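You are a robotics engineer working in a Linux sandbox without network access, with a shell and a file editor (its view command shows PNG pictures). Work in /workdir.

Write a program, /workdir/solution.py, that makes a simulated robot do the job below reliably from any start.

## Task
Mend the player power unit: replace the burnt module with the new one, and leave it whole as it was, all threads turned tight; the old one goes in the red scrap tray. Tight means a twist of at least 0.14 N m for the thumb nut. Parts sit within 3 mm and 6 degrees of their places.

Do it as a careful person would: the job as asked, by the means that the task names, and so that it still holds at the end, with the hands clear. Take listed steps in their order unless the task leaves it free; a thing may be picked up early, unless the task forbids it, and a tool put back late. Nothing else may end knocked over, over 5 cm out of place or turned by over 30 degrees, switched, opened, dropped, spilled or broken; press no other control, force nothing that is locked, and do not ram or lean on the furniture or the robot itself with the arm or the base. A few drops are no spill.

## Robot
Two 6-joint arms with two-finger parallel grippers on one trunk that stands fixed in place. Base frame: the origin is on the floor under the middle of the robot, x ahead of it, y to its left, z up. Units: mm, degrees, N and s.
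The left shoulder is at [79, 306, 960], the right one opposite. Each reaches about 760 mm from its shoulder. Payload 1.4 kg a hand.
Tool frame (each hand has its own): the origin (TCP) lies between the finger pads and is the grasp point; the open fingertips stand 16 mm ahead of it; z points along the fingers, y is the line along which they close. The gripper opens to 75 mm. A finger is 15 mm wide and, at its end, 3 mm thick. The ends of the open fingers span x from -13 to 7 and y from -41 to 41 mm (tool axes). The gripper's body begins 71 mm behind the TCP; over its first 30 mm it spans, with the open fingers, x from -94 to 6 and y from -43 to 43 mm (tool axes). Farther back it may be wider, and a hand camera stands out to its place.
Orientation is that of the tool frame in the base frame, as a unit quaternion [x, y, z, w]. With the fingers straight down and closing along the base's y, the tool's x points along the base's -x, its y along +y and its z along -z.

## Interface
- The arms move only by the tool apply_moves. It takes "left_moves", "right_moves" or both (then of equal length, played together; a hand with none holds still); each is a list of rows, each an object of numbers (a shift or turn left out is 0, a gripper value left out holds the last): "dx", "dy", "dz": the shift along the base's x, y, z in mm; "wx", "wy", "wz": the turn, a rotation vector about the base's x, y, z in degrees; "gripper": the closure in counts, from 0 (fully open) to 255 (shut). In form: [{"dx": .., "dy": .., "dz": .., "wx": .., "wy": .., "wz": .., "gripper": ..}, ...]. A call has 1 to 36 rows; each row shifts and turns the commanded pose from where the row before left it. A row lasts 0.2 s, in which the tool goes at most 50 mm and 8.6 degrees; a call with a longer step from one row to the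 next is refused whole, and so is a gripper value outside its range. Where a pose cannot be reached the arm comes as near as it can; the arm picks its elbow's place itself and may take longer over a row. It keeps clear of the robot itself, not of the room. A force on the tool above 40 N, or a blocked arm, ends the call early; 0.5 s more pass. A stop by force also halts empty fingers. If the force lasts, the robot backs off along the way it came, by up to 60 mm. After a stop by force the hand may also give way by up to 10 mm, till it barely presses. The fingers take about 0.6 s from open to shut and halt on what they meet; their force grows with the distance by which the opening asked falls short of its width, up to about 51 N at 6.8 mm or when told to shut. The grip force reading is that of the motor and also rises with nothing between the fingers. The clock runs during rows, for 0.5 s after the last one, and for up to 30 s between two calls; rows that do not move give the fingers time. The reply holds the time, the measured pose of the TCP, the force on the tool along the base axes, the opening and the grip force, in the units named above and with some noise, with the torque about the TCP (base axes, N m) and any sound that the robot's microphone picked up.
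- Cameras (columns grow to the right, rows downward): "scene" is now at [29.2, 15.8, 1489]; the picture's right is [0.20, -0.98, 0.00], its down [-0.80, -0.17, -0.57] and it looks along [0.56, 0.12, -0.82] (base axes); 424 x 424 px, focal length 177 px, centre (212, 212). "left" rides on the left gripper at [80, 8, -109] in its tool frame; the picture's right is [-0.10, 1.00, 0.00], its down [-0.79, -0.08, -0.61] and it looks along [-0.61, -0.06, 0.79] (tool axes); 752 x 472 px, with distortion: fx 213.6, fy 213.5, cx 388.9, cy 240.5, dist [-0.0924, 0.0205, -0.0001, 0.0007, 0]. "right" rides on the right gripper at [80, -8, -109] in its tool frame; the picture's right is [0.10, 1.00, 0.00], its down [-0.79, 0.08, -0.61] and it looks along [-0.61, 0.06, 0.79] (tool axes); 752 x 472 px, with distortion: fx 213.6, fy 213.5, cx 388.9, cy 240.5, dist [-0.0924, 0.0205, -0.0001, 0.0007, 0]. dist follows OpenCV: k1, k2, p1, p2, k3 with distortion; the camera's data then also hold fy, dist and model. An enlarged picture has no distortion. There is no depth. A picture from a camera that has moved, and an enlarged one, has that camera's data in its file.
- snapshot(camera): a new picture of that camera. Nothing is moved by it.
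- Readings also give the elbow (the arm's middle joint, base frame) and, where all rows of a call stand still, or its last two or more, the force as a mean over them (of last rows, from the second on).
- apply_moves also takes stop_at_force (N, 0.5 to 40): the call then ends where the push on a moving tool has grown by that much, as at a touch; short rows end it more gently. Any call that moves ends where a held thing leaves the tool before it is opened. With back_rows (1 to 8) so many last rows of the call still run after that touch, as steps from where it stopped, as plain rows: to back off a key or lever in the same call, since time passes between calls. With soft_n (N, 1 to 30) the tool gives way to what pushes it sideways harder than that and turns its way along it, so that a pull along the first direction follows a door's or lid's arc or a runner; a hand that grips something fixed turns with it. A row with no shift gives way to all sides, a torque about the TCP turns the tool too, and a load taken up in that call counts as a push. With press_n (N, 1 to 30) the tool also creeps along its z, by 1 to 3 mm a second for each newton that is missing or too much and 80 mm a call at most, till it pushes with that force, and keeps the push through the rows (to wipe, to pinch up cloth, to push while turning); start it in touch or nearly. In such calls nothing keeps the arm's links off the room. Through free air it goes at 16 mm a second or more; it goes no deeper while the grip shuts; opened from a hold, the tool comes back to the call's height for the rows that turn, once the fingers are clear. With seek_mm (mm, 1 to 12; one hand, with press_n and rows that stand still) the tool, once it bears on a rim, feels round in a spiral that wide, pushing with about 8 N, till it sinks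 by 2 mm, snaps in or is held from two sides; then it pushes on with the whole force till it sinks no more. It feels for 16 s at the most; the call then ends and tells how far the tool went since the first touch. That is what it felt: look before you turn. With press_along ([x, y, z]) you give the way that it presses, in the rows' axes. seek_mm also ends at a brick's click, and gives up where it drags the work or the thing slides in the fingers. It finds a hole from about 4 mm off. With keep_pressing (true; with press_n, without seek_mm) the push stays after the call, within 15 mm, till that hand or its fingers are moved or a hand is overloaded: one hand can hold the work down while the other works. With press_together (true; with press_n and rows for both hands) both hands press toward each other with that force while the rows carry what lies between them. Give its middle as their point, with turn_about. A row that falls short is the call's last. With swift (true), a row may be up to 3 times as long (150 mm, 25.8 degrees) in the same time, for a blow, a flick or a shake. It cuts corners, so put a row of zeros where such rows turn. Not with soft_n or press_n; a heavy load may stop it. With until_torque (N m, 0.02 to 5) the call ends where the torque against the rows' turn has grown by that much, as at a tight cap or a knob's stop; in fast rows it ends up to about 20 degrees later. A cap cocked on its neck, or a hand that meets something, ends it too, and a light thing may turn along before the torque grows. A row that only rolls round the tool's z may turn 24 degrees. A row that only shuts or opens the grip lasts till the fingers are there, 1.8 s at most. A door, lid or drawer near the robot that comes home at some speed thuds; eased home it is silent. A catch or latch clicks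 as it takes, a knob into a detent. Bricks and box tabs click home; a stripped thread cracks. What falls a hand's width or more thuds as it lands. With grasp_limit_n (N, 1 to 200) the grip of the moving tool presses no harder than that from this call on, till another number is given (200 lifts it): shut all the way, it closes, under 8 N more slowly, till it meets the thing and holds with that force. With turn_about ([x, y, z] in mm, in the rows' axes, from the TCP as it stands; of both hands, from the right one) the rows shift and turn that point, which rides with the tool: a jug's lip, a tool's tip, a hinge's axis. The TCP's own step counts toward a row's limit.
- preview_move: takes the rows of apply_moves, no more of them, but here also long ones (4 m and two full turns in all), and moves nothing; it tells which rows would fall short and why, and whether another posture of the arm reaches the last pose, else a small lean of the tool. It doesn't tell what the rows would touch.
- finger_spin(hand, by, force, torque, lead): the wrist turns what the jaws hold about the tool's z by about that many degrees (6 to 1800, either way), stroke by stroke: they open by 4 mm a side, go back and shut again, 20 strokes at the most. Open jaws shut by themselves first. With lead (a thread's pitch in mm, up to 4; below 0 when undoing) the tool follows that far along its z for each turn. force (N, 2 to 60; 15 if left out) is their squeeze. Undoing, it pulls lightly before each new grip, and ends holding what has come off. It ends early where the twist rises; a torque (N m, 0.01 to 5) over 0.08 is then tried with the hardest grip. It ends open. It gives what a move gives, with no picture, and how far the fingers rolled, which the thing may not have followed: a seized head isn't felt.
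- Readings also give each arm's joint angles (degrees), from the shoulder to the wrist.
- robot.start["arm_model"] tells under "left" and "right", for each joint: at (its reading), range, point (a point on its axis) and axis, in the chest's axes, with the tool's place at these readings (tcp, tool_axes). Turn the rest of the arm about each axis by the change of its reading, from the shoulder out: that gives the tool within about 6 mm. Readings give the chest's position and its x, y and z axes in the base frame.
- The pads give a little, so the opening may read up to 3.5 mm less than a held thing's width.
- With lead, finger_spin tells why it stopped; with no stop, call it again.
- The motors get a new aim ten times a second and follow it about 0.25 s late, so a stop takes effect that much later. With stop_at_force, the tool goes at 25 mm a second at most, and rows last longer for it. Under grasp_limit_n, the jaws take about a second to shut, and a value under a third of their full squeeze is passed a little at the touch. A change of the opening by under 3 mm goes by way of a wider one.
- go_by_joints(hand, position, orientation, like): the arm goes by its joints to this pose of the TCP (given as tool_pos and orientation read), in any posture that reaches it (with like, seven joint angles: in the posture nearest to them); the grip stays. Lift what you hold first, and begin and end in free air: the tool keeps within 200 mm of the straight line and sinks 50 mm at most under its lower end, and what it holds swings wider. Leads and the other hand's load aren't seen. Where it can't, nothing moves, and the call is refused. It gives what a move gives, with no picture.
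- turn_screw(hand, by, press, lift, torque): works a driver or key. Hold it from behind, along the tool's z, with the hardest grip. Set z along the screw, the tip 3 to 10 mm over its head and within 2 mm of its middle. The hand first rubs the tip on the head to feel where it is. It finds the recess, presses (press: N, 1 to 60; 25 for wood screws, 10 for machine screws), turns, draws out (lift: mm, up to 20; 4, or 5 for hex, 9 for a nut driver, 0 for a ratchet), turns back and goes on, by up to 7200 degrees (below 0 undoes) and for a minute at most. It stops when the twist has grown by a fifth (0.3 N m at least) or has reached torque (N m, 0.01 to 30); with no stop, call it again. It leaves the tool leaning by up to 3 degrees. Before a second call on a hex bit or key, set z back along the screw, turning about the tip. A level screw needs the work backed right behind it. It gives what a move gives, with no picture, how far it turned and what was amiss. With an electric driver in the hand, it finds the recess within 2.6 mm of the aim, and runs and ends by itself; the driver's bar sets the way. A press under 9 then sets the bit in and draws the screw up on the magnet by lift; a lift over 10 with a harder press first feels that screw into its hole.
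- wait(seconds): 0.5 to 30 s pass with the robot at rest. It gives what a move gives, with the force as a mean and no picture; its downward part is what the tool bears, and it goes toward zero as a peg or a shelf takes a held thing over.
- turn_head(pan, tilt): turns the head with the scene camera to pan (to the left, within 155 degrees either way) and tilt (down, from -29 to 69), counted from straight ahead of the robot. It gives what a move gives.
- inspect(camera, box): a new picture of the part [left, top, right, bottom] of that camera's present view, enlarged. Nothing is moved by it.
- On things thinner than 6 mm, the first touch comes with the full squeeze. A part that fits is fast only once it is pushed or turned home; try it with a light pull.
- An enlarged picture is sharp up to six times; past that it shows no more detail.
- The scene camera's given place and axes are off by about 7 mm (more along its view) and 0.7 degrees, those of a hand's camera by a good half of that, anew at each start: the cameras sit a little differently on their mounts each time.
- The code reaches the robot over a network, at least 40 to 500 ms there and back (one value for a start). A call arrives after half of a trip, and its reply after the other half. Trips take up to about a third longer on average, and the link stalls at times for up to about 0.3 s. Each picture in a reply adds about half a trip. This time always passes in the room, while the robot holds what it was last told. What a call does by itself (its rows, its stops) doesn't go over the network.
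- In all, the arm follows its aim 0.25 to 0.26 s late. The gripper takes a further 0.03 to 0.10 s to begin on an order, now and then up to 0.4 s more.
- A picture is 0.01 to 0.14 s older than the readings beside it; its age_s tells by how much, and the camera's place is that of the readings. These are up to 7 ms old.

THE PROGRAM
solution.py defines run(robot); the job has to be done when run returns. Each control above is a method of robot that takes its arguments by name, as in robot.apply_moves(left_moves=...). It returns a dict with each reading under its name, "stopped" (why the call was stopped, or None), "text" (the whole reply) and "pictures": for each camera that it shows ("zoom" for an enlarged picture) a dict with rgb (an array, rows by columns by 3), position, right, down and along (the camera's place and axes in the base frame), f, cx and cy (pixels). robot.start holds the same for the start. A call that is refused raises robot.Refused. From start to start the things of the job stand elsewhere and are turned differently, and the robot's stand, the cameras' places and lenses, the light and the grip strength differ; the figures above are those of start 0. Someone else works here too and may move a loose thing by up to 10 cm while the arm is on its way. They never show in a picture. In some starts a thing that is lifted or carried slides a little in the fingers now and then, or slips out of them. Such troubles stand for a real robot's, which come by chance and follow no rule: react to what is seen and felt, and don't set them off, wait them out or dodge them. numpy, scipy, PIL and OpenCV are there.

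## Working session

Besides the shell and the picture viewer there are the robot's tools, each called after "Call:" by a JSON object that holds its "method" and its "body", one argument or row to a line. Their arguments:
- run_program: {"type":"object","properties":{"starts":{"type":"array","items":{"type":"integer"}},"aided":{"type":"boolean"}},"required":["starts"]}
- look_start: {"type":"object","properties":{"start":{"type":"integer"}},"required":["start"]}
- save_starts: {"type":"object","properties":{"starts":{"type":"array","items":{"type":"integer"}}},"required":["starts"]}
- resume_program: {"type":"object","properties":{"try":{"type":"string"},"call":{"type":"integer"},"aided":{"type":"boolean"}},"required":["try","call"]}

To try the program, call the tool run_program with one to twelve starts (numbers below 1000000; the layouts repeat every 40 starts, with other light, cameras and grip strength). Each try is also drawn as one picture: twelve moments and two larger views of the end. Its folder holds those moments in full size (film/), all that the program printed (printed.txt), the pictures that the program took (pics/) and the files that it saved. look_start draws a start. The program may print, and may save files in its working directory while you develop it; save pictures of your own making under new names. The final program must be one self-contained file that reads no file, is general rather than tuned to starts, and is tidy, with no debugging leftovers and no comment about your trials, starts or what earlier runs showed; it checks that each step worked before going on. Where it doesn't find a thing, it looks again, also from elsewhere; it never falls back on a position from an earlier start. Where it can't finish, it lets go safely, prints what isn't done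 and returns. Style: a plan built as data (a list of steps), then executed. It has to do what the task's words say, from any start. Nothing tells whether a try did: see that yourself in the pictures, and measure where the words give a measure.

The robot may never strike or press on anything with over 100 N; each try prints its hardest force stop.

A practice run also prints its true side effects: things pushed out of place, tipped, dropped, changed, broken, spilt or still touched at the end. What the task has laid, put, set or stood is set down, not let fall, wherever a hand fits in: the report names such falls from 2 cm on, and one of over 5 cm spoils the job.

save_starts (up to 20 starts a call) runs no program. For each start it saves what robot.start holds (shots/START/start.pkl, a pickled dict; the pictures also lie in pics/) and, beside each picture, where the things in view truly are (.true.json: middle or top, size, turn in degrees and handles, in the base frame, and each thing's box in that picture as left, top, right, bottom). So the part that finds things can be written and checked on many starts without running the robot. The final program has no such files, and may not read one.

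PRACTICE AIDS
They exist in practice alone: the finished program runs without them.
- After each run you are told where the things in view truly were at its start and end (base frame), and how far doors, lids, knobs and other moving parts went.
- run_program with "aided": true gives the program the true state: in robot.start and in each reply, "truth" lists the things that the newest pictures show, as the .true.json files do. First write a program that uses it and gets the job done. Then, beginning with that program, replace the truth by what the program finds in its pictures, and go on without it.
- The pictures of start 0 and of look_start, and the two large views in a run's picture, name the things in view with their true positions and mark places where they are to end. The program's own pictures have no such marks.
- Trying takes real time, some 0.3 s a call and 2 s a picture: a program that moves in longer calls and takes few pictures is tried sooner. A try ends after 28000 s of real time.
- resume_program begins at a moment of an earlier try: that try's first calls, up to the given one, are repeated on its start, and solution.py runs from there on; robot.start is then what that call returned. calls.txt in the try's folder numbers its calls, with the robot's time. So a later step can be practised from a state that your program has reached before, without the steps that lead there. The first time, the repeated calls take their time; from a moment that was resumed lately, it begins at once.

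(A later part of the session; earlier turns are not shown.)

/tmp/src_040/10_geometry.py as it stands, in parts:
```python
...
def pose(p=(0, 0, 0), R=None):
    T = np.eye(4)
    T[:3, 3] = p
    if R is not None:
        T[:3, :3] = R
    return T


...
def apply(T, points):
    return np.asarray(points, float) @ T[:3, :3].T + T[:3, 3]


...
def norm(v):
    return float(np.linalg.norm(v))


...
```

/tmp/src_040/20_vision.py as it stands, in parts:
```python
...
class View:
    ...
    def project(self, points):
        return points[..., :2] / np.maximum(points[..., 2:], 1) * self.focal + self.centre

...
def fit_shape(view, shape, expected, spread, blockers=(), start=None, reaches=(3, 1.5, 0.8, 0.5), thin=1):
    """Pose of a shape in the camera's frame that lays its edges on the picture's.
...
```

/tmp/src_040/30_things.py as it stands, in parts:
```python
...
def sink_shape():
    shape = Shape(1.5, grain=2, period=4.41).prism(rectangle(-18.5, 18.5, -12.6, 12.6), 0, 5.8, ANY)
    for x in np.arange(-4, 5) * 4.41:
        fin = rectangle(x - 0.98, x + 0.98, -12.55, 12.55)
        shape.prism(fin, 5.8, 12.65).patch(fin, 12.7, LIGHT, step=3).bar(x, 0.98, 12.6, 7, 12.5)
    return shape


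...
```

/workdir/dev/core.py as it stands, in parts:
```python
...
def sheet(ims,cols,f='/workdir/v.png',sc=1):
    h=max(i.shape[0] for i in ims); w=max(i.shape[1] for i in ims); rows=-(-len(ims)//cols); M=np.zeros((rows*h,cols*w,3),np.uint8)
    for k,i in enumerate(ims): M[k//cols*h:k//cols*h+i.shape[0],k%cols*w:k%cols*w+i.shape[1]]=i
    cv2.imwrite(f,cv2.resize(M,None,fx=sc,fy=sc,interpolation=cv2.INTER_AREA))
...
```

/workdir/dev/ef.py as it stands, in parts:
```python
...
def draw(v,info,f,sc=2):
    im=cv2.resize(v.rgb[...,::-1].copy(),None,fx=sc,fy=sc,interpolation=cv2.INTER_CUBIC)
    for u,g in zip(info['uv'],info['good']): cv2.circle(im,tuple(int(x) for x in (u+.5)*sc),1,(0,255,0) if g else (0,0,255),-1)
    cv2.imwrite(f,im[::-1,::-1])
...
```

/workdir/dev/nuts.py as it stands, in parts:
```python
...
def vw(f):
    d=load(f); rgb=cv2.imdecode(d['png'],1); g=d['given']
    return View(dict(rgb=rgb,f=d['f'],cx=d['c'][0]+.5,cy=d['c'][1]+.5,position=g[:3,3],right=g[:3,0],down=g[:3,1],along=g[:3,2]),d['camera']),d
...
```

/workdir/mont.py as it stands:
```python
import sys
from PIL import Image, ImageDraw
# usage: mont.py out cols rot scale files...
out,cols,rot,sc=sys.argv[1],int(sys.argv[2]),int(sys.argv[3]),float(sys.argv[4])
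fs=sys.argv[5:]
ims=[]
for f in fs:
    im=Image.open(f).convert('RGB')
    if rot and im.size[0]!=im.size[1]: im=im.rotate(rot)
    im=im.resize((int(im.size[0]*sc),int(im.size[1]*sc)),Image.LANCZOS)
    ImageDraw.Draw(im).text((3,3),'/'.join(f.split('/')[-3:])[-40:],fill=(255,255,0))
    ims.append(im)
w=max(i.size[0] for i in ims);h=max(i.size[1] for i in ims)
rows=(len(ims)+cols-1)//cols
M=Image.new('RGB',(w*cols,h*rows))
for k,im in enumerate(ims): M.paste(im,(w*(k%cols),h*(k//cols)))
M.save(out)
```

View /workdir/v.png

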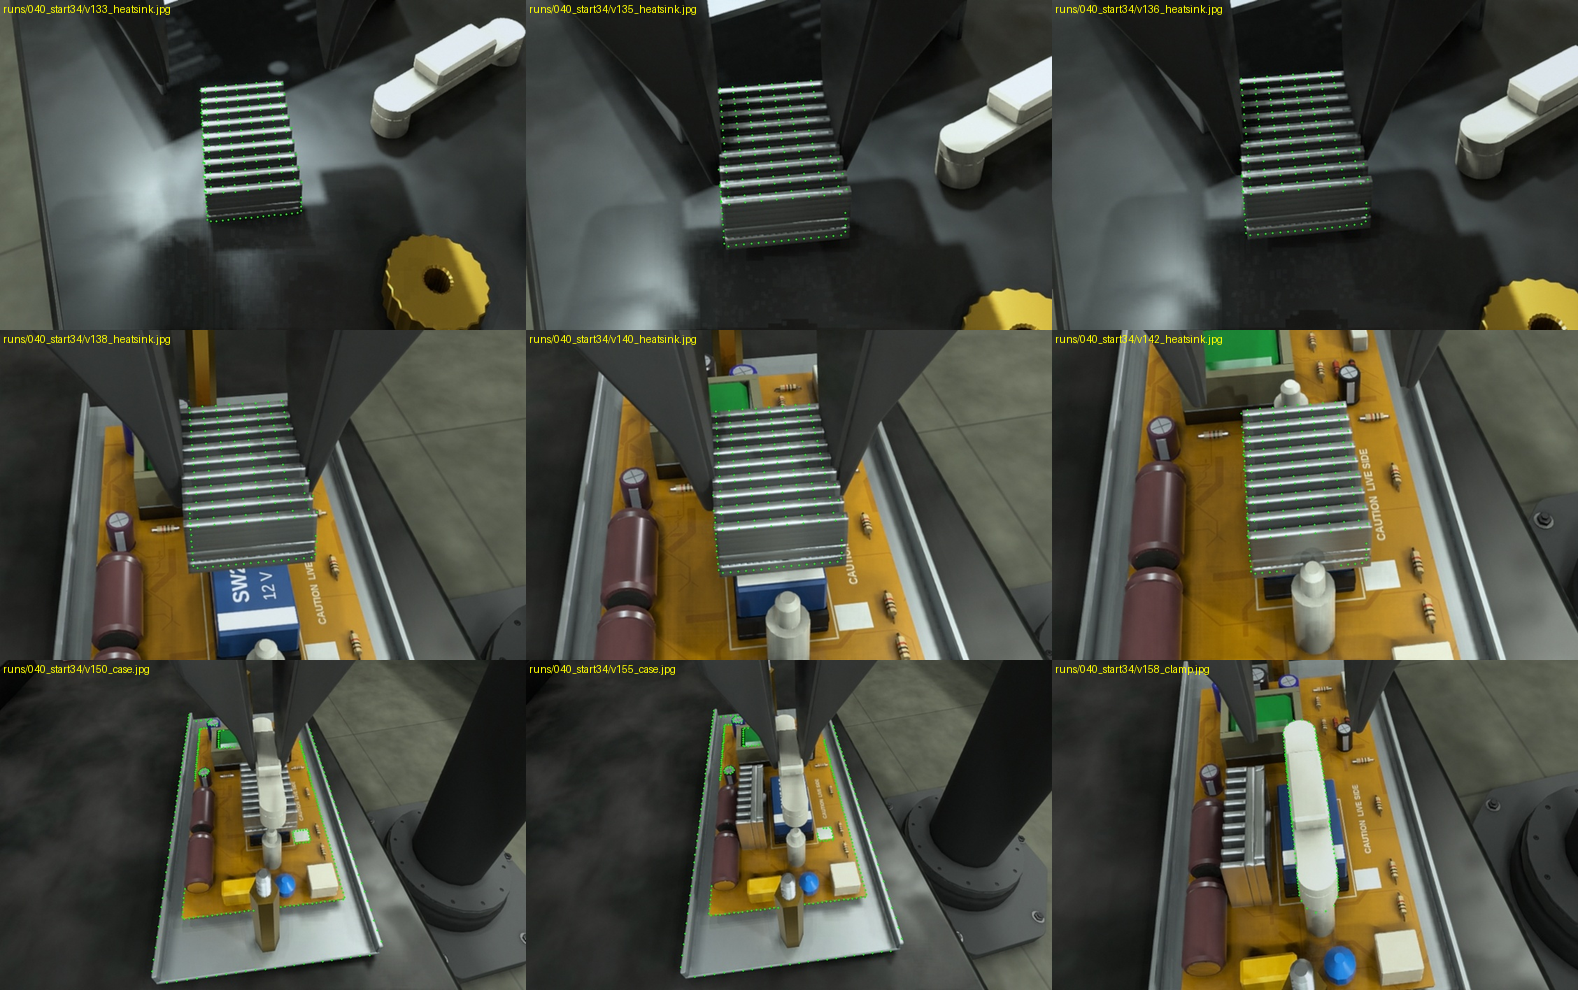

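```bash
cd /workdir && awk '/===== 6 /,/===== 7 /' runs/040_start34/log.txt | cut -c1-170; grep -h "off heat sink" runs/03[4-9]*/log.txt runs/040*/log.txt | cut -c1-150; cd dev; cat > /tmp/t3.py <<'E'
import sys; sys.path.insert(0,'/workdir/dev')
from nuts import *
sh=[]
for t in ('133','135','140','142'):
    v,d=vw(f'/workdir/runs/040_start34/v{t}_heatsink.pkl'); s=sink_shape(); T=d['fit'][0]
    im=draw(v,[(s,T,d['blockers'])],sc=2); c=v.project(apply(T,(0,0,6)))*2; c=np.array(im.shape[1::-1])-c; x,y=c.astype(int); sh.append(im[max(0,y-300):y+300,x-300:x+300])
sheet(sh,2)
E
python3 /tmp/t3.py
```

```text
===== 6 ('take_off', 'heat sink') 492.2 #257 22:38:53 cpu 100
498.7 #258 l travel<close_in U [-17.2  -5.2  70.4] F [-0.8, 0.3, 1.0] op 38.9   
498.7 #259 v071_case l sc 0.88 n 299 d [ 1.4 -0.7 -1.4] [-0.2 -0.2 -0.2] 2.0s
498.7 #260 v072_heatsink l sc 0.98 n 194 d [-0.4  0.6 -0.2] [-0.   0.2 -0.2] 0.4s
503.3 #261 l settle<close_in U [-20.5  -6.6  46.5] F [0.1, -0.4, 0.1] op 38.9   
503.3 #262 v073_case l sc 0.90 n 261 d [-1.3  0.4  0.2] [-0.   0.   0.2] 0.4s
505.2 #263 l settle<close_in U [-19.9  -5.5  33.9] F [-0.1, 0.7, -0.1] op 38.9   
506.3 #264 l grip<shut_on U [-20.   -5.5  33.8] F [-1.4, -0.1, 0.4] op 23.8   
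507.4 #265 l draw_off<free U [-20.3  -7.3  39.4] F [-0.7, -0.8, -1.1] op 23.8   
508.8 #266 l draw_off<free U [-20.2  -7.2  54.8] F [0.6, 0.5, -1.5] op 23.8   
508.8 #267 v074_heatsink l sc 1.00 n 176 d [-0.7  0.1 -0. ] [-0.5 -0.6  0.1] 0.6s
520.1 #268 l travel<set_down U [-199.5  -25.4   30.6] F [-1.6, -0.5, 0.3] op 23.8   
520.1 #269 v075_heatsink l sc 0.99 n 172 d [-0.2 -0.4  0.5] [0.8 0.3 1.3] 1.1s
522.4 #270 l set_down<lay_down U [-197.2  -22.8   13.1] F [-1.7, 0.3, 0.3] op 23.8   
523.5 #271 l sink<set_down U [-197.6  -23.1    9.8] F [-1.3, -0.8, 3.2] op 23.8   
524.7 #272 l push<set_down U [-198.2  -23.2   10.1] F [0.5, -0.3, 1.6] op 23.8 lead -1.6  
525.8 #273 l grip<let_go U [-198.1  -23.3    9.6] F [0.2, -1.0, 0.0] op 39.1 lead -1.9  
527.3 #274 l shift<let_go U [-197.9  -23.4   43.8] F [0.3, -0.9, -0.9] op 38.7   
527.3 #275 v076_heatsink l sc 0.97 n 209 d [ 0.8  0.1 -0.4] [ 0.6 -1.5 -1.5] 3.3s
===== 7 ('scrap', 'burnt module') 527.3 #275 22:40:22 cpu 115
      off heat sink lower [ 0.29  0.12 -1.17] tilt 0.1 [([-20.0, -5.0, 31.0], 0)]
      off heat sink on_seat [ 0.34  0.2  -0.72] tilt 0.5 [([-20.0, -5.0, 31.0], 0)]
!!!!! take_off heat sink: the fingers closed to 28.0 mm on the heat sink, which is 25 wide
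!!!!! take_off heat sink: the fingers closed to 17.7 mm on the heat sink, which is 25 wide
!!!!! take_off heat sink: the fingers closed to 17.4 mm on the heat sink, which is 25 wide
!!!!! take_off heat sink: the fingers closed to 18.0 mm on the heat sink, which is 25 wide
!!!!! take_off heat sink: the fingers closed to 17.7 mm on the heat sink, which is 25 wide
!!!!! take_off heat sink: the fingers closed to 17.5 mm on the heat sink, which is 25 wide
!!!!! take_off heat sink: the fingers closed to 18.2 mm on the heat sink, which is 25 wide
!!!!! take_off heat sink: the left arm DROP TEST row 13 of 18
      off heat sink on_seat [-163.42  -65.56  -24.71] tilt 0.9 [([-179.0, -70.0, 6.0], 0)]
      off heat sink lower [-0.17  0.94 -1.16] tilt 0.1 [([-20.0, -5.0, 31.0], 1)]
      off heat sink on_seat [ 0.14  0.47 -0.51] tilt 0.4 [([-20.0, -5.0, 31.0], 0)]
      off heat sink lower [-0.18  0.62 -0.47] tilt 0.6 [([-20.0, -6.0, 31.0], 0)]
      off heat sink on_seat [-0.53  0.51 -0.3 ] tilt 0.4 [([-20.0, -6.0, 31.0], 0)]
      off heat sink lower [ 0.24  0.04 -0.7 ] tilt 0.0 [([-25.0, -6.0, 36.0], 2)]
      off heat sink on_seat [ 0.04  0.27 -0.94] tilt 1.4 [([-25.0, -6.0, 35.0], 4)]
```

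View /workdir/v.png

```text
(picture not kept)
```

```bash
cd /workdir/dev; cat > /tmp/t3.py <<'E'
import sys; sys.path.insert(0,'/workdir/dev')
from nuts import *
s=sink_shape()
for t in ('072','074','075','076','133','134','135','136','138','140','142'):
    v,d=vw(f'/workdir/runs/040_start34/v{t}_heatsink.pkl'); T=d['fit'][0]; W=d['C']@T
    tr=[x for x in d['truth'] if x['name']=='heat sink']
    m=apply(W,(0,0,6.5)); ray=apply(T,(0,0,6.5)); ray/=norm(ray)
    out=[]
    for dz in (-12,-8,-4,0,4):
        S=pose(ray*dz)@T; f=fit_shape(v,s,S,np.diag([2,2,2,3,5,3.])**2,d['blockers']); out.append('%d>%.1f:%.2f/%.2f'%(dz,(apply(f.pose,(0,0,6.5))-apply(T,(0,0,6.5)))@ray,f.score,f.even))
    print(t,m.round(1),tr[0]['centre'],tr[0]['tilt'],(np.array(tr[0]['centre'])-m).round(1),out)
E
python3 /tmp/t3.py
```

```text
072 [502.9 235.1 781.1] [501.0, 241.0, 781.0] 0 [-1.9  5.9 -0.1] ['-12>-11.4:0.87/0.78', '-8>-7.6:0.90/0.77', '-4>-2.9:0.94/0.82', '0>0.0:0.99/0.98', '4>3.2:0.97/0.95']
074 [501.5 236.3 802. ] [500.0, 242.0, 802.0] 1 [-1.5  5.7  0. ] ['-12>-11.7:0.84/0.70', '-8>-7.6:0.90/0.78', '-4>-2.0:0.99/0.97', '0>-0.3:1.00/1.00', '4>1.8:0.99/0.98']
075 [502.4 414.4 778.3] [498.0, 418.0, 778.0] 2 [-4.4  3.6 -0.3] ['-12>-11.5:0.86/0.76', '-8>-6.9:0.89/0.75', '-4>-4.5:0.90/0.75', '0>-0.1:0.99/1.00', '4>2.4:0.96/0.85']
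076 [505.  414.7 756.3] [499.0, 418.0, 756.0] 0 [-6.   3.3 -0.3] ['-12>-11.2:0.88/0.73', '-8>-7.4:0.88/0.72', '-4>-3.4:0.92/0.82', '0>0.2:0.98/0.93', '4>2.7:0.95/0.84']
133 [505.4 415.5 752.8] [499.0, 418.0, 756.0] 0 [-6.4  2.5  3.2] ['-12>-11.3:0.87/0.72', '-8>-7.0:0.89/0.77', '-4>-3.7:0.93/0.77', '0>0.3:0.98/0.93', '4>3.4:0.94/0.93']
134 [506.1 415.  754.7] [499.0, 418.0, 756.0] 0 [-7.1  3.   1.3] ['-12>-11.3:0.89/0.74', '-8>-7.1:0.87/0.73', '-4>-3.0:0.92/0.84', '0>-0.1:0.98/0.95', '4>3.1:0.89/0.86']
135 [504.7 414.4 767.1] [498.0, 417.0, 770.0] 1 [-6.7  2.6  2.9] ['-12>-11.1:0.89/0.84', '-8>-6.0:0.98/0.88', '-4>-4.7:1.00/1.00', '0>0.6:0.98/0.94', '4>3.8:0.97/0.89']
136 [505.  414.9 766.8] [498.0, 417.0, 770.0] 1 [-7.   2.1  3.2] ['-12>-11.1:0.87/0.76', '-8>-6.4:0.98/0.91', '-4>-5.0:0.99/0.94', '0>0.5:0.99/0.97', '4>4.6:0.96/0.88']
138 [506.8 236.5 813.2] [505.0, 248.0, 819.0] 2 [-1.8 11.5  5.8] ['-12>-11.4:0.86/0.75', '-8>-7.0:0.95/0.92', '-4>-5.6:0.97/0.98', '0>0.3:0.94/0.87', '4>5.3:0.93/0.86']
140 [504.9 234.6 791.8] [502.0, 246.0, 798.0] 2 [-2.9 11.4  6.2] ['-12>-11.1:0.86/0.77', '-8>-6.7:0.96/0.97', '-4>-5.5:0.97/0.98', '0>0.4:0.92/0.87', '4>5.2:0.95/0.80']
142 [504.5 234.5 778.4] [502.0, 245.0, 785.0] 4 [-2.5 10.5  6.6] ['-12>-11.2:0.90/0.78', '-8>-7.2:0.99/0.98', '-4>-4.7:0.96/0.96', '0>-0.1:0.89/0.74', '4>3.7:0.94/0.79']
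```

```bash
cd /workdir; for s in 15 34; do awk '/===== 7 /,/===== 8 /' runs/040_start$s/log.txt | grep -v "settle<\|sink<\|push<" | cut -c1-170; done; sed -n 1,16p runs/040_start15/log.txt | cut -c1-200
```

```text
===== 7 ('scrap', 'burnt module') 509.5 #233 22:39:30 cpu 133
518.9 #234 l travel<close_in U [-24.3  -8.7  60.6] F [-0.4, 0.0, 0.8] op 33.8   
518.9 #235 v078_case l sc 0.90 n 279 d [-1.7 -0.7 -1.4] [-0.1  0.   0.3] 2.2s
518.9 #236 v079_burntmodule l sc 0.96 n 83 d [-0.8 -0.1 -0.4] [-0.1 -0.4  0. ] 0.1s
523.3 #238 v080_case l sc 0.93 n 228 d [1.6 0.4 0.3] [-0.   0.  -0.2] 0.7s
526.5 #240 l grip<shut_on U [-20.1  -5.6  27.1] F [-0.2, 0.3, 1.4] op 18.6   
534.6 #246 l draw_off<free U [-16.3  -4.3  39.9] F [0.4, -0.4, -0.9] op 18.6   
536.1 #247 l draw_off<free U [-15.9  -4.3  58.9] F [0.1, -0.1, -0.1] op 18.6   
536.1 #248 v081_burntmodule l sc 0.94 n 77 d [ 0.1 -0.2 -0.9] [0.1 0.5 0.4] 0.5s
540.2 #250 r shift<travel U [27.6  8.8 82.1] F [0.3, 0.1, 0.8] op 0.0   
549.5 #251 r travel<stand_back U [ 675.1 -179.   226. ] F [-0.1, 0.4, -0.1] op 0.0   
555.3 #252 l travel<go_over U [188.9  23.6  98.9] F [0.1, -0.3, 0.0] op 18.6   
555.3 #253 v082_find_tray l ['0.99 [446. 102. 760.] y-31 t0'] 3.6s
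555.3 #254 v083_find_tray l ['0.99 [446. 102. 759.] y-31 t0'] 4.4s
555.3 #255 v084_tray l sc 1.00 n 119 d [-3.1 -0.   4.2] [-1. -0.  0.] 2.8s
571.2 #256 l travel<set_down U [277.6  -7.7  30.9] F [-1.8, 0.5, 1.0] op 18.6   
571.2 #257 v085_burntmodule l sc 0.93 n 72 d [ 0.4  0.2 -0.1] [-0.5 -0.1 -0.9] 0.5s
573.2 #258 l set_down<lay_down U [275.   -8.4  20.6] F [0.6, 0.1, -0.3] op 18.6   
578.1 #262 l grip<let_go U [276.3  -4.6  12.8] F [-0.6, -0.1, 0.1] op 33.8 lead -2.1  
579.7 #263 l shift<let_go U [277.2  -4.2  47.9] F [0.7, 0.0, -0.5] op 33.8   
579.7 #264 v086_burntmodule l sc 1.00 n 107 d [ 1.4 -0.9 -0.2] [-0.5 -0.6  0.4] 1.0s
585.8 #265 l travel<stand_back U [-108.3 -208.3  225.3] F [0.5, 0.2, -0.6] op 33.8   
591.0 #266 r travel<close_in U [273.9  -6.8  43.7] F [-1.7, -2.4, 0.0] op 33.8   
591.0 #267 v087_burntmodule r sc 0.97 n 107 d [-8.5 -0.2 -2.7] [0.3 0.6 1.4] 2.7s
596.3 #270 v088_burntmodule r sc 0.98 n 109 d [-0.5  0.1  0.5] [-0.1  0.4 -0.1] 1.3s
601.7 #273 r grip<shut_on U [274.2 -10.1  11. ] F [-0.1, -0.9, 0.3] op 19.0   
602.9 #274 r shift<pick U [275.  -11.2  23.9] F [1.8, 1.5, -0.4] op 19.0   
602.9 #275 v089_burntmodule r sc 0.95 n 76 d [ 1.1  0.  -0.4] [-0.3  0.2  0.6] 0.9s
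607.7 #276 r travel<go_over U [196.   23.1 106.4] F [1.1, 1.4, -0.3] op 18.9   
607.7 #277 v090_find_tray r ['0.99 [441. 106. 760.] y150 t0'] 5.4s
607.7 #278 v091_find_tray r ['0.98 [441. 106. 760.] y-30 t0'] 3.9s
607.7 #279 v092_tray r sc 1.00 n 130 d [ 0.3  1.2 -1.6] [-0.4 -0.2 -0. ] 2.4s
622.9 #280 r travel<set_down U [275.   -6.5  31.5] F [0.4, 1.3, -0.3] op 18.9   
622.9 #281 v093_burntmodule r sc 0.93 n 76 d [ 0.2 -0.   0.5] [-0.1  0.1 -0. ] 0.4s
625.0 #282 r set_down<lay_down U [277.4  -9.6  17.1] F [-0.1, 0.4, 0.6] op 18.9   
630.0 #286 r grip<let_go U [278.7 -10.8   9.1] F [-0.8, -0.6, 0.3] op 33.8 lead -2.1  
631.5 #287 r shift<let_go U [279.8 -11.2  40.7] F [0.9, 2.0, 0.2] op 33.8   
631.5 #288 v094_burntmodule r sc 0.91 n 109 d [-0.2  0.9  0.6] [ 0.3 -0.   0.8] 2.2s
638.8 #289 r travel<stand_back U [ 672.2 -179.2  223.9] F [0.0, 0.4, 0.1] op 33.8   
643.7 #290 l travel<close_in U [277.3  -6.7  48.9] F [-1.1, 0.8, 0.8] op 33.8   
643.7 #291 v095_burntmodule l sc 1.00 n 108 d [ 5.1 -0.1 -1.8] [-0.4 -0.8 -0.7] 3.6s
648.6 #293 v096_burntmodule l sc 0.88 n 107 d [-0.7 -0.7  0.1] [-0.4  0.1 -0.3] 1.4s
653.2 #295 l grip<shut_on U [279.2  -4.6  10.6] F [-0.1, -0.9, 2.5] op 18.9   
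654.4 #296 l shift<pick U [278.8  -6.3  23.1] F [0.3, -0.1, -1.8] op 18.9   
654.4 #297 v097_burntmodule l sc 0.89 n 76 d [ 1.  -0.2 -0.2] [0.4 0.1 0.6] 0.3s
658.0 #298 l travel<go_over U [200.9  25.  100.7] F [1.5, -0.3, -0.7] op 18.9   
658.0 #299 v098_find_tray l ['0.99 [445. 104. 759.] y-31 t0'] 3.5s
658.0 #300 v099_find_tray l ['1.00 [444. 105. 760.] y-31 t0'] 3.9s
658.0 #301 v100_tray l sc 1.00 n 132 d [-0.9 -0.1  0.8] [-1.   0.4  0. ] 1.2s
671.3 #302 l travel<set_down U [276.9  -8.3  34.1] F [-0.7, 0.9, 0.1] op 18.9   
671.3 #303 v101_burntmodule l sc 0.86 n 74 d [ 0.3  0.1 -0.1] [-0.4 -0.2 -0.6] 0.4s
673.3 #304 l set_down<lay_down U [274.9  -9.3  17.5] F [0.4, 0.8, 0.6] op 18.9   
678.1 #308 l grip<let_go U [274.7  -8.3   9.7] F [-0.6, 0.3, -0.2] op 33.9 lead -1.7  
679.6 #309 l shift<let_go U [273.1  -8.6  43.7] F [-1.3, -0.2, -0.8] op 33.9   
679.6 #310 v102_burntmodule l sc 0.98 n 108 d [ 1.9  0.7 -1.2] [-0.3 -0.6  0.3] 0.8s
685.5 #311 l travel<stand_back U [-106.2 -208.5  225. ] F [1.1, 1.4, 0.5] op 33.9   
690.3 #312 r travel<close_in U [273.   -5.9  46.7] F [0.9, 1.4, 1.0] op 33.8   
690.3 #313 v103_burntmodule r sc 0.97 n 107 d [-1.6 -1.4 -0.8] [0.4 0.4 0.8] 1.8s
694.7 #316 v104_burntmodule r sc 0.91 n 109 d [-0.7  0.1  0.7] [ 0.1  0.3 -0. ] 1.9s
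699.9 #318 r grip<shut_on U [275.1  -9.3  13. ] F [0.8, 0.2, 1.4] op 18.6   
701.0 #319 r shift<pick U [276.6 -10.6  23.8] F [0.1, 0.0, -1.2] op 18.6   
701.0 #320 v105_burntmodule r sc 0.99 n 75 d [ 0.1  0.1 -0. ] [-0.5  0.2  0. ] 0.2s
705.4 #321 r travel<go_over U [196.1  24.5 103.5] F [-0.6, -0.8, 0.6] op 18.6   
705.4 #322 v106_find_tray r ['0.99 [443. 106. 760.] y150 t0'] 2.5s
705.4 #323 v107_find_tray r ['1.00 [442. 106. 760.] y-30 t0'] 2.5s
705.4 #324 v108_tray r sc 1.00 n 130 d [ 0.  -0.1 -0. ] [-0.3 -0.2 -0.1] 1.2s
715.3 #325 r travel<scrap U [195.2  19.3  51.7] F [-2.6, -2.3, -0.4] op 18.6   
715.3 #326 v109_tray r sc 1.00 n 116 d [-0.4 -0.2 -0.2] [0.2 0.1 0. ] 0.8s
718.5 #327 r travel<set_down U [196.6  19.4  41.3] F [0.1, 0.3, 1.1] op 18.6   
718.5 #328 v110_burntmodule r sc 1.00 n 74 d [ 1.4  0.1 -0.2] [ 0.1 -0.2 -0. ] 0.2s
720.5 #329 r set_down<lay_down U [200.   18.5  25.1] F [0.9, -0.7, 0.6] op 18.6   
725.2 #333 r grip<let_go U [199.1  19.1  19.6] F [-0.7, -1.0, -0.5] op 33.5 lead -3.4  
726.9 #334 r shift<let_go U [197.6  18.   53.3] F [2.1, 2.2, -0.1] op 33.5   
726.9 #335 v111_burntmodule r sc 0.96 n 109 d [-3.2  0.1  1.5] [-0.  -0.6 -0. ] 0.7s
!!!!! scrap burnt module: the burnt module does not lie in the tray
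729.4 #336 r withdraw<recover U [198.1  20.1  87.1] F [-0.1, -0.4, -1.2] op 33.5   
734.4 #337 r travel<stand_back U [ 674.  -179.5  227.7] F [0.2, 0.7, 1.1] op 33.5   
734.4 #338 v112_tray r sc 1.00 n 127 d [-9.7 -3.8 -4.5] [-1.7  0.8 -0.2] 2.1s
===== 8 ('fit', 'new module') 734.4 #338 22:47:00 cpu 216
===== 7 ('scrap', 'burnt module') 527.3 #275 22:40:22 cpu 115
536.9 #276 l travel<close_in U [-23.   -7.1  60.2] F [-1.0, -0.2, 0.7] op 33.9   
536.9 #277 v077_case l sc 0.92 n 271 d [ 2.  -0.5  0.3] [-0.2 -0.1 -0.2] 2.8s
536.9 #278 v078_burntmodule l sc 0.96 n 82 d [-0.8  0.2 -0.4] [-0.3 -0.2  0.1] 0.1s
541.7 #280 v079_case l sc 0.94 n 241 d [0.4 0.4 0.5] [-0.  0.  0.] 0.3s
546.1 #283 l grip<shut_on U [-20.6  -6.1  25.3] F [-0.2, -0.5, 0.0] op 20.0   
551.5 #287 l draw_off<free U [-19.4  -5.8  36.3] F [-1.4, 0.2, 0.3] op 18.7   
553.0 #288 l draw_off<free U [-20.8  -6.2  57.1] F [0.0, -0.5, 0.0] op 18.7   
553.0 #289 v080_burntmodule l sc 0.94 n 78 d [-1.8 -0.2 -0.4] [0.1 1.3 0.4] 0.7s
557.1 #291 r shift<travel U [28.9  5.2 78.6] F [0.1, 0.6, -0.7] op 0.0   
563.5 #292 r travel<stand_back U [ 593.1 -240.9  227.4] F [1.4, -0.1, 0.2] op 0.0   
567.8 #293 l travel<go_over U [278.2  48.4 100.4] F [-2.7, 1.2, -0.8] op 18.7   
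567.8 #294 v081_find_tray l ['0.98 [545. -86. 760.] y-90 t0', '0.30 [543. -57. 760.] y90 t0'] 5.0s
567.8 #295 v082_find_tray l ['0.98 [545. -87. 759.] y90 t0'] 4.6s
567.8 #296 v083_tray l sc 1.00 n 115 d [3.8 4.2 5.6] [-0.2  0.9  0. ] 2.9s
584.7 #297 l travel<set_down U [196.9  -0.5  32.6] F [0.5, 0.6, -0.6] op 18.7   
584.7 #298 v084_burntmodule l sc 0.89 n 76 d [-0.1 -0.5 -0.6] [1.2 0.3 1.6] 0.8s
587.2 #299 l set_down<lay_down U [196.9   0.3  15.9] F [-0.7, 1.1, 0.2] op 18.7   
591.9 #303 l grip<let_go U [195.3  -0.3   8. ] F [-0.3, -0.4, -0.3] op 33.6 lead -2.6  
593.4 #304 l shift<let_go U [195.4   0.7  44.8] F [0.5, 0.5, -0.4] op 33.6   
593.4 #305 v085_burntmodule l sc 0.94 n 109 d [ 4.5 -0.  -1.5] [-0.3 -0.8 -2.4] 3.7s
601.1 #306 l travel<stand_back U [-185.9 -283.8  227.6] F [1.0, 1.7, 0.8] op 33.6   
606.1 #307 r travel<close_in U [195.4   0.6  44.5] F [3.1, 1.5, -0.6] op 34.0   
606.1 #308 v086_burntmodule r sc 0.96 n 108 d [-7.3  1.5 -4.6] [0.7 0.4 0.7] 4.4s
612.6 #311 v087_burntmodule r sc 0.92 n 109 d [ 0.5 -2.4  0.3] [-0.1  0.4 -0.5] 2.4s
617.8 #313 r grip<shut_on U [198.8  -0.8  11.3] F [-1.6, -0.7, 2.7] op 19.0   
618.9 #314 r shift<pick U [201.6  -4.1  19.5] F [-1.3, -1.2, -0.4] op 19.0   
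618.9 #315 v088_burntmodule r sc 0.95 n 75 d [-0.8  0.5 -0.4] [-0.9  0.5 -1.1] 0.5s
623.5 #316 r travel<go_over U [311.1  29.3 143.8] F [1.1, 0.6, 1.0] op 19.0   
623.5 #317 v089_find_tray r ['0.93 [537. -82. 758.] y90 t0'] 4.1s
630.1 #318 r travel<go_over U [304.2  44.9 141.9] F [0.0, 0.6, 0.2] op 19.0   
630.1 #319 v090_find_tray r ['0.97 [534. -81. 760.] y-89 t0'] 3.9s
630.1 #320 v091_tray r sc 1.00 n 132 d [-0.5  2.4 -4. ] [-0.4  0.5 -0.1] 2.8s
640.8 #321 r travel<set_down U [198.8  -2.8  30.7] F [-3.6, -2.3, 0.6] op 19.0   
640.8 #322 v092_burntmodule r sc 0.91 n 79 d [-0.2 -0.3 -0.2] [ 0.8 -0.2  0.9] 0.2s
642.5 #323 r set_down<lay_down U [196.1   2.1  20.5] F [-1.0, -1.0, -0.5] op 19.0   
647.2 #327 r grip<let_go U [193.3   6.5  14.3] F [-0.9, 0.3, 0.9] op 34.0 lead -3.1  
648.7 #328 r shift<let_go U [192.5   8.1  47. ] F [-0.6, -0.6, -0.6] op 34.0   
648.7 #329 v093_burntmodule r sc 0.92 n 109 d [0.4 1.4 0.9] [ 0.5 -1.5 -0. ] 2.1s
655.7 #330 r travel<stand_back U [ 595.1 -241.8  227.9] F [0.9, 0.0, 0.0] op 34.0   
660.6 #331 l travel<close_in U [192.1   8.6  46.8] F [1.5, -1.3, 0.1] op 33.6   
660.6 #332 v094_burntmodule l sc 0.94 n 109 d [ 0.2 -3.1 -1.7] [ 0.2 -0.2 -0.6] 2.4s
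665.4 #335 v095_burntmodule l sc 0.89 n 109 d [-0.5 -0.3 -0.5] [0.1 0.3 0.1] 1.2s
670.1 #338 l grip<shut_on U [196.4   9.   12.6] F [0.0, -0.8, -0.1] op 19.4   
671.2 #339 l shift<pick U [195.8   9.   25.9] F [1.6, -1.6, 0.2] op 19.4   
671.2 #340 v096_burntmodule l sc 0.91 n 76 d [ 0.1 -0.2  2.5] [-0.2  0.7  0.5] 0.3s
675.4 #341 l travel<go_over U [278.6  42.5 100.8] F [-1.4, 1.0, 0.4] op 19.4   
675.4 #342 v097_find_tray l ['0.99 [541. -86. 759.] y89 t0'] 3.0s
675.4 #343 v098_find_tray l ['0.99 [541. -86. 759.] y89 t0'] 3.4s
675.4 #344 v099_tray l sc 1.00 n 119 d [1.8 2.2 2.6] [ 0.2  0.7 -0. ] 1.4s
687.5 #345 l travel<set_down U [199.2   1.5  31.1] F [0.5, -0.5, 0.4] op 19.4   
687.5 #346 v100_burntmodule l sc 0.92 n 75 d [ 0.3 -0.   0.7] [-0.2 -0.1 -0.2] 0.4s
689.4 #347 l set_down<lay_down U [196.7  -2.4  13.7] F [-0.1, 1.1, -0.3] op 19.4   
694.1 #351 l grip<let_go U [197.1  -3.    6.5] F [0.3, -0.4, 0.8] op 34.0 lead -2.6  
695.6 #352 l shift<let_go U [196.8  -4.7  40.8] F [1.0, -0.9, -1.2] op 34.0   
695.6 #353 v101_burntmodule l sc 0.91 n 109 d [ 1.1  0.  -1. ] [ 0.1 -0.8 -0.3] 1.5s
702.5 #354 l travel<stand_back U [-187.1 -286.1  228.7] F [1.7, -0.5, 0.6] op 34.0   
707.3 #355 r travel<close_in U [193.6   0.7  45.3] F [-3.2, -1.2, -1.0] op 34.0   
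707.3 #356 v102_burntmodule r sc 0.97 n 108 d [-1.9  1.5  0.5] [ 0.4 -0.2  0.9] 1.8s
712.5 #360 v103_burntmodule r sc 0.91 n 109 d [-1.3  0.4  0.6] [-0.2  0.2 -0.3] 1.0s
716.0 #362 r grip<shut_on U [197.2  -4.4  12.5] F [0.7, 0.6, -0.6] op 18.8   
717.1 #363 r shift<pick U [198.4  -5.6  23.3] F [-1.3, -2.7, -0.6] op 18.8   
717.1 #364 v104_burntmodule r sc 0.93 n 76 d [0.4 0.1 1.1] [ 0.2 -0.4 -0.6] 0.2s
720.8 #365 r travel<go_over U [304.2  47.9 143.9] F [2.7, 0.7, -0.8] op 18.8   
720.8 #366 v105_find_tray r ['0.92 [537. -82. 760.] y-90 t0'] 2.4s
720.8 #367 v106_find_tray r ['1.00 [537. -83. 758.] y-90 t0'] 2.6s
720.8 #368 v107_tray r sc 1.00 n 132 d [-0.4 -0.5  0.2] [-0.3  0.5 -0.1] 1.0s
730.6 #369 r travel<scrap U [292.8  60.2  47. ] F [-1.5, -0.7, -0.9] op 18.8   
730.6 #370 v108_tray r sc 1.00 n 109 d [-0.6  0.4 -1.3] [ 0.5  0.1 -0. ] 0.8s
733.6 #371 r travel<set_down U [292.   64.   32.8] F [-0.1, -0.5, 0.4] op 18.8   
733.6 #372 v109_burntmodule r sc 0.99 n 72 d [-0.1  0.2 -0.5] [-0.2 -0.1 -0.3] 0.1s
735.2 #373 r set_down<lay_down U [292.9  61.6  16.1] F [-1.4, 0.1, -0.2] op 18.8   
738.7 #376 r grip<let_go U [293.7  60.3  13.1] F [0.5, 0.8, 1.1] op 33.9 lead -2.5  
740.1 #377 r shift<let_go U [295.8  57.   39.4] F [-1.1, 0.6, 0.3] op 33.9   
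740.1 #378 v110_burntmodule r sc 0.96 n 109 d [0.6 0.7 1.9] [-0.  -1.3  0. ] 0.6s
!!!!! scrap burnt module: the burnt module does not lie in the tray
742.4 #379 r withdraw<recover U [295.1  59.1  77.4] F [-1.4, -0.5, -0.7] op 33.9   
746.6 #380 r travel<stand_back U [ 592.7 -238.5  226.8] F [0.1, -1.9, 0.5] op 33.9   
746.6 #381 v111_tray r sc 1.00 n 104 d [ -8.3  -7.5 -10.8] [-0.8 -1.1  0.1] 2.3s
===== 8 ('fit', 'new module') 746.6 #381 22:47:47 cpu 200
===== 0 ('survey',)   0.0 #0 22:24:26 cpu 2
  5.8 #2 r travel<stand_back U [ 200.9 -350.9  224. ] F [-0.1, 0.6, -0.5] op 74.7   
  8.2 #3 l travel<stand_back U [241.7 431.5 223.6] F [0.7, 0.0, 0.4] op 75.1   
  8.2 #7 v001_find_cover s [] 12.7s
  8.2 #7 v002_find_cover s [] 14.4s
  8.2 #7 v003_find_cover s ['0.65 [495. 353. 780.] y69 t0', '0.39 [479. 311. 778.] y68 t0'] 11.9s
!!!!! survey: the power unit is not in sight
 38.0 #12 v004_find_cover s ['0.97 [498. 354. 774.] y68 t0', '0.59 [480. 314. 778.] y-112 t0'] 4.6s
 38.0 #12 v005_cover s sc 0.97 n 614 d [ 19.8 -13.2  10.9] [ 0.3  0.  -0. ] 1.1s
 49.4 #13 l travel<go_over U [  1.3  -0.1 132.1] F [-0.6, -0.3, 0.7] op 49.9   
 49.4 #14 v006_fingers l sc 0.95 n 114 d [2.9 0.1 0.6] [-0.1  0.2  0.2] 0.4s
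 49.4 #15 v007_cover l sc 0.98 n 527 d [ 4.6  7.9 -4.7] [ 1.1 -1.6  0.4] 1.8s
 57.2 #17 l travel<stand_back U [   2.6 -255.   224.1] F [0.4, -0.3, 1.5] op 49.9   
 57.2 #21 v008_find_cover s ['1.00 [479. 341. 799.] y68 t0', '0.60 [456. 298. 811.] y-112 t0'] 4.8s
 57.2 #21 v009_cover s sc 0.99 n 614 d [-0.7  0.5  2.3] [0. 0. 0.] 0.9s
 68.8 #22 l travel<go_over U [  3.9  -1.4 133. ] F [-3.3, 0.1, -0.4] op 49.9   
```

```bash
cd /workdir; awk '/===== 8 /,/does not go home/' runs/040_start25/log.txt | grep -v "settle<\|sink<\|push<" | cut -c1-170 | head -70
```

```text
===== 8 ('fit', 'new module') 478.9 #246 22:39:32 cpu 132
487.1 #247 l travel<stand_back U [-187.3 -183.6  230.7] F [0.9, 0.4, -0.4] op 34.0   
492.2 #248 r travel<go_over U [497.    4.3 142.9] F [0.9, 0.7, 1.1] op 49.9   
492.2 #249 v078_find_newmodule r ['0.71 [ 507. -244.  764.] y44 t90'] 2.7s
497.7 #250 r travel<go_over U [498.4 -29.8 106.4] F [0.3, 0.1, 0.6] op 49.9   
497.7 #251 v079_find_newmodule r ['0.73 [ 508. -244.  763.] y47 t90'] 3.8s
497.7 #252 v080_newmodule r sc 0.73 n 92 d [ 1.3 -1.5  1.2] [ 0.4 -0.2 -5.2] 2.3s
      off new module on_seat [475.97 144.88   4.14] tilt 90.4 [([456.0, 177.0, 10.0], 90)]
506.7 #253 r travel<stand_back U [ 592.6 -149.3  229.3] F [0.3, 1.1, -1.2] op 49.9   
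511.6 #254 r travel<close_in U [460.  143.1  56.4] F [1.4, 0.3, 0.3] op 45.8   
511.6 #255 v081_newmodule r sc 0.86 n 97 d [22.  -0.7 18.7] [0.4 3.9 2.5] 2.6s
!!!!! fit new module: the new module is not where it was taken to be
515.8 #256 r withdraw<recover U [462.3 135.5  92.5] F [1.4, 0.1, -1.1] op 45.8   
521.2 #257 r travel<go_over U [493.2  -7.3 140.5] F [-1.3, 0.6, -1.4] op 49.7   
521.2 #258 v082_find_newmodule r ['0.72 [ 502. -245.  763.] y-135 t97'] 2.6s
521.2 #259 v083_find_newmodule r ['0.71 [ 513. -243.  754.] y-132 t103'] 2.7s
521.2 #260 v084_newmodule r sc 0.77 n 88 d [-0.5  0.3  0.3] [ 0.   0.1 -0.1] 2.7s
      off new module on_seat [474.92 147.98  -3.77] tilt 103.4 [([456.0, 177.0, 10.0], 90)]
534.0 #261 r travel<stand_back U [ 593.3 -150.9  228. ] F [0.0, 0.0, 0.4] op 49.7   
539.5 #262 r travel<close_in U [455.9 149.   51.8] F [-3.5, 0.1, -0.2] op 46.0   
539.5 #263 v085_newmodule r sc 0.78 n 100 d [-13.  -14.6  10. ] [ 2.6 -1.7  1.6] 3.5s
546.1 #267 v086_newmodule r sc 0.88 n 84 d [-1.   0.7  1.2] [ 2.7 -0.8  0.6] 2.9s
551.2 #269 r grip<shut_on U [459.1 158.7  19.3] F [1.8, 0.9, 0.5] op 32.2   
552.2 #270 r shift<pick U [459.5 157.   33. ] F [-1.0, -0.5, -0.3] op 32.2   
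552.2 #271 v087_newmodule r sc 0.18 n 89 d [-0.2  1.1 -0.7] [-1.6 -0.1 -0.5] 0.6s
552.2 #272 v088_newmodule r sc 0.57 n 84 d [ 2.4  0.2 -0.1] [ -0.3  -6.1 -10.2] 1.2s
561.6 #273 r travel<set_down U [148.5 -41.9  38.2] F [0.1, -0.8, -0.9] op 32.2   
561.6 #274 v089_newmodule r sc 0.34 n 87 d [ 0.  -0.5 -0.1] [-0.   0.3 -0.7] 0.3s
561.6 #275 v090_newmodule r sc 0.49 n 84 d [-0.4 -0.7  0.4] [ -5.5   2.2 -13.4] 1.2s
570.9 #282 r grip<let_go U [145.5 -39.6  11.8] F [-0.9, 0.2, 1.0] op 45.9 lead -3.4  
572.4 #283 r shift<let_go U [142.8 -37.5  46.7] F [-0.1, 0.9, -0.7] op 45.9   
572.4 #284 v091_newmodule r sc 0.31 n 102 d [-1.   0.2  0.4] [ 0.  -0.9 -0.3] 3.9s
578.8 #285 r travel<go_over U [155.9 -45.  101. ] F [-0.2, -2.3, -0.5] op 50.1   
578.8 #286 v092_find_newmodule r ['0.72 [354.  86. 755.] y164 t90'] 6.0s
578.8 #287 v093_find_newmodule r ['0.75 [354.  85. 756.] y165 t90'] 3.2s
578.8 #288 v094_newmodule r sc 0.78 n 100 d [ 0.  -2.1  1.4] [-0.3  0.   0.5] 4.3s
      off new module on_seat [173.12 -35.37  -3.39] tilt 89.8 [([124.0, -28.0, 10.0], 90)]
597.8 #289 r travel<stand_back U [ 591.5 -152.4  228.8] F [0.5, 0.4, 0.6] op 50.1   
603.0 #290 l travel<close_in U [146.3 -40.7  50.4] F [0.6, -0.3, 0.2] op 45.9   
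603.0 #291 v095_newmodule l sc 1.00 n 50 d [-5.5 -4.  19.9] [-0.6 -1.5 -0.2] 3.5s
608.0 #293 v096_newmodule l sc 1.00 n 44 d [ 1.2 -0.7  1.6] [-0.2 -0.5  0.4] 1.2s
613.3 #297 l grip<shut_on U [132.2 -33.9  16.9] F [-0.2, 0.2, 0.3] op 31.8   
614.3 #298 l shift<pick U [130.9 -34.   31.7] F [0.8, 0.3, -1.4] op 31.8   
614.3 #299 v097_newmodule l sc 0.94 n 33 d [ 0.3 -0.5 -0.3] [-4.   1.4  2.1] 0.4s
614.3 #300 v098_newmodule l sc 0.94 n 34 d [ 0.  -0.1 -0.2] [-0.2  0.4  0.3] 0.4s
624.7 #301 l travel<set_down U [-128.4  -79.3   30.9] F [0.0, 0.1, 0.4] op 31.8   
624.7 #302 v099_newmodule l sc 0.85 n 92 d [-0.4  0.1  0.1] [ 3.3 -0.8  0.4] 0.6s
626.6 #303 l set_down<lay_down U [-129.4  -78.1   15.2] F [-2.2, -1.0, 1.2] op 31.8   
630.8 #307 l grip<let_go U [-129.4  -77.     7.1] F [-0.7, 0.3, -0.3] op 45.9 lead -2.3  
632.2 #308 l shift<let_go U [-128.5  -78.7   43.7] F [0.8, 0.6, -0.3] op 45.9   
632.2 #309 v100_newmodule l sc 0.78 n 98 d [-4.2  2.4 -1.6] [0.1 0.1 1.1] 2.5s
639.3 #310 l travel<close_in U [-125.5  -80.6   45.2] F [-0.4, 0.0, 0.3] op 33.9   
639.3 #311 v101_newmodule l sc 0.78 n 109 d [3.5 1.4 3.2] [ 0.4 -0.3 -0.6] 2.1s
642.6 #313 v102_newmodule l sc 0.77 n 107 d [-0.3 -0.2 -0.7] [-0.1  0.1 -0. ] 1.5s
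647.3 #316 l grip<shut_on U [-123.9  -81.9   12.9] F [-0.6, 0.0, 0.4] op 19.0   
648.3 #317 l shift<pick U [-124.2  -81.9   28.6] F [0.0, 0.5, -0.6] op 19.0   
648.3 #318 v103_newmodule l sc 0.70 n 77 d [-0.4 -0.3 -0.2] [0.5 0.1 0.8] 0.4s
648.3 #319 v104_newmodule l sc 0.70 n 77 d [ 0.1 -0.1 -0.1] [-0.1 -0.1 -0. ] 0.5s
654.1 #320 l travel<offer U [-18.5  -4.   70.7] F [-0.7, 1.0, 0.3] op 19.0   
654.1 #321 v105_case l sc 0.90 n 299 d [10.8 -1.7 -3.1] [-0.4 -0.9 -1.3] 1.9s
654.1 #322 v106_newmodule l sc 0.69 n 74 d [ 0.1 -0.1  0.1] [0.3 0.2 0.5] 0.4s
659.1 #325 v107_case l sc 0.94 n 289 d [ 0.5 -0.6 -0.2] [ 0. -0. -0.] 0.4s
659.1 #326 v108_newmodule l sc 0.68 n 72 d [-1.  -0.1  0.5] [-0.5  0.6 -0.2] 0.3s
659.1 #327 v109_newmodule l sc 0.78 n 73 d [-1.9 -0.5 -1.8] [-0.6  9.5 -1.2] 1.2s
      off new module lower [-3.16  0.34  0.09] tilt 0.9 [([-20.0, -6.0, 23.0], 10)]
      off new module lower [0.89 1.88 3.67] tilt 0.2 [([-18.0, -5.0, 27.0], 10)]
      off new module rub_in [0.89 1.88 3.67] tilt 0.2 [([-18.0, -5.0, 27.0], 10)]
686.4 #347 l rub_in<mate U [-21.6  -2.7  33.7] F [0.5, -0.1, 1.3] op 19.0 lead -2.7  
      off new module lower [-0.7   2.33  3.69] tilt 0.5 [([-19.0, -4.0, 27.0], 10)]
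      off new module lower [-0.63  0.1   0.22] tilt 0.4 [([-18.0, -6.0, 23.0], 10)]
```

```bash
cd /workdir && python3 mont.py v.png 4 0 0.6 runs/040_start25/v0{79_find_newmodule,80_newmodule,81_newmodule,84_newmodule,85_newmodule,86_newmodule,87_newmodule,88_newmodule,90_newmodule,91_newmodule,93_find_newmodule,94_newmodule,95_newmodule,97_newmodule,99_newmodule}.jpg runs/040_start25/v101_newmodule.jpg
```

```text
(no output)
```

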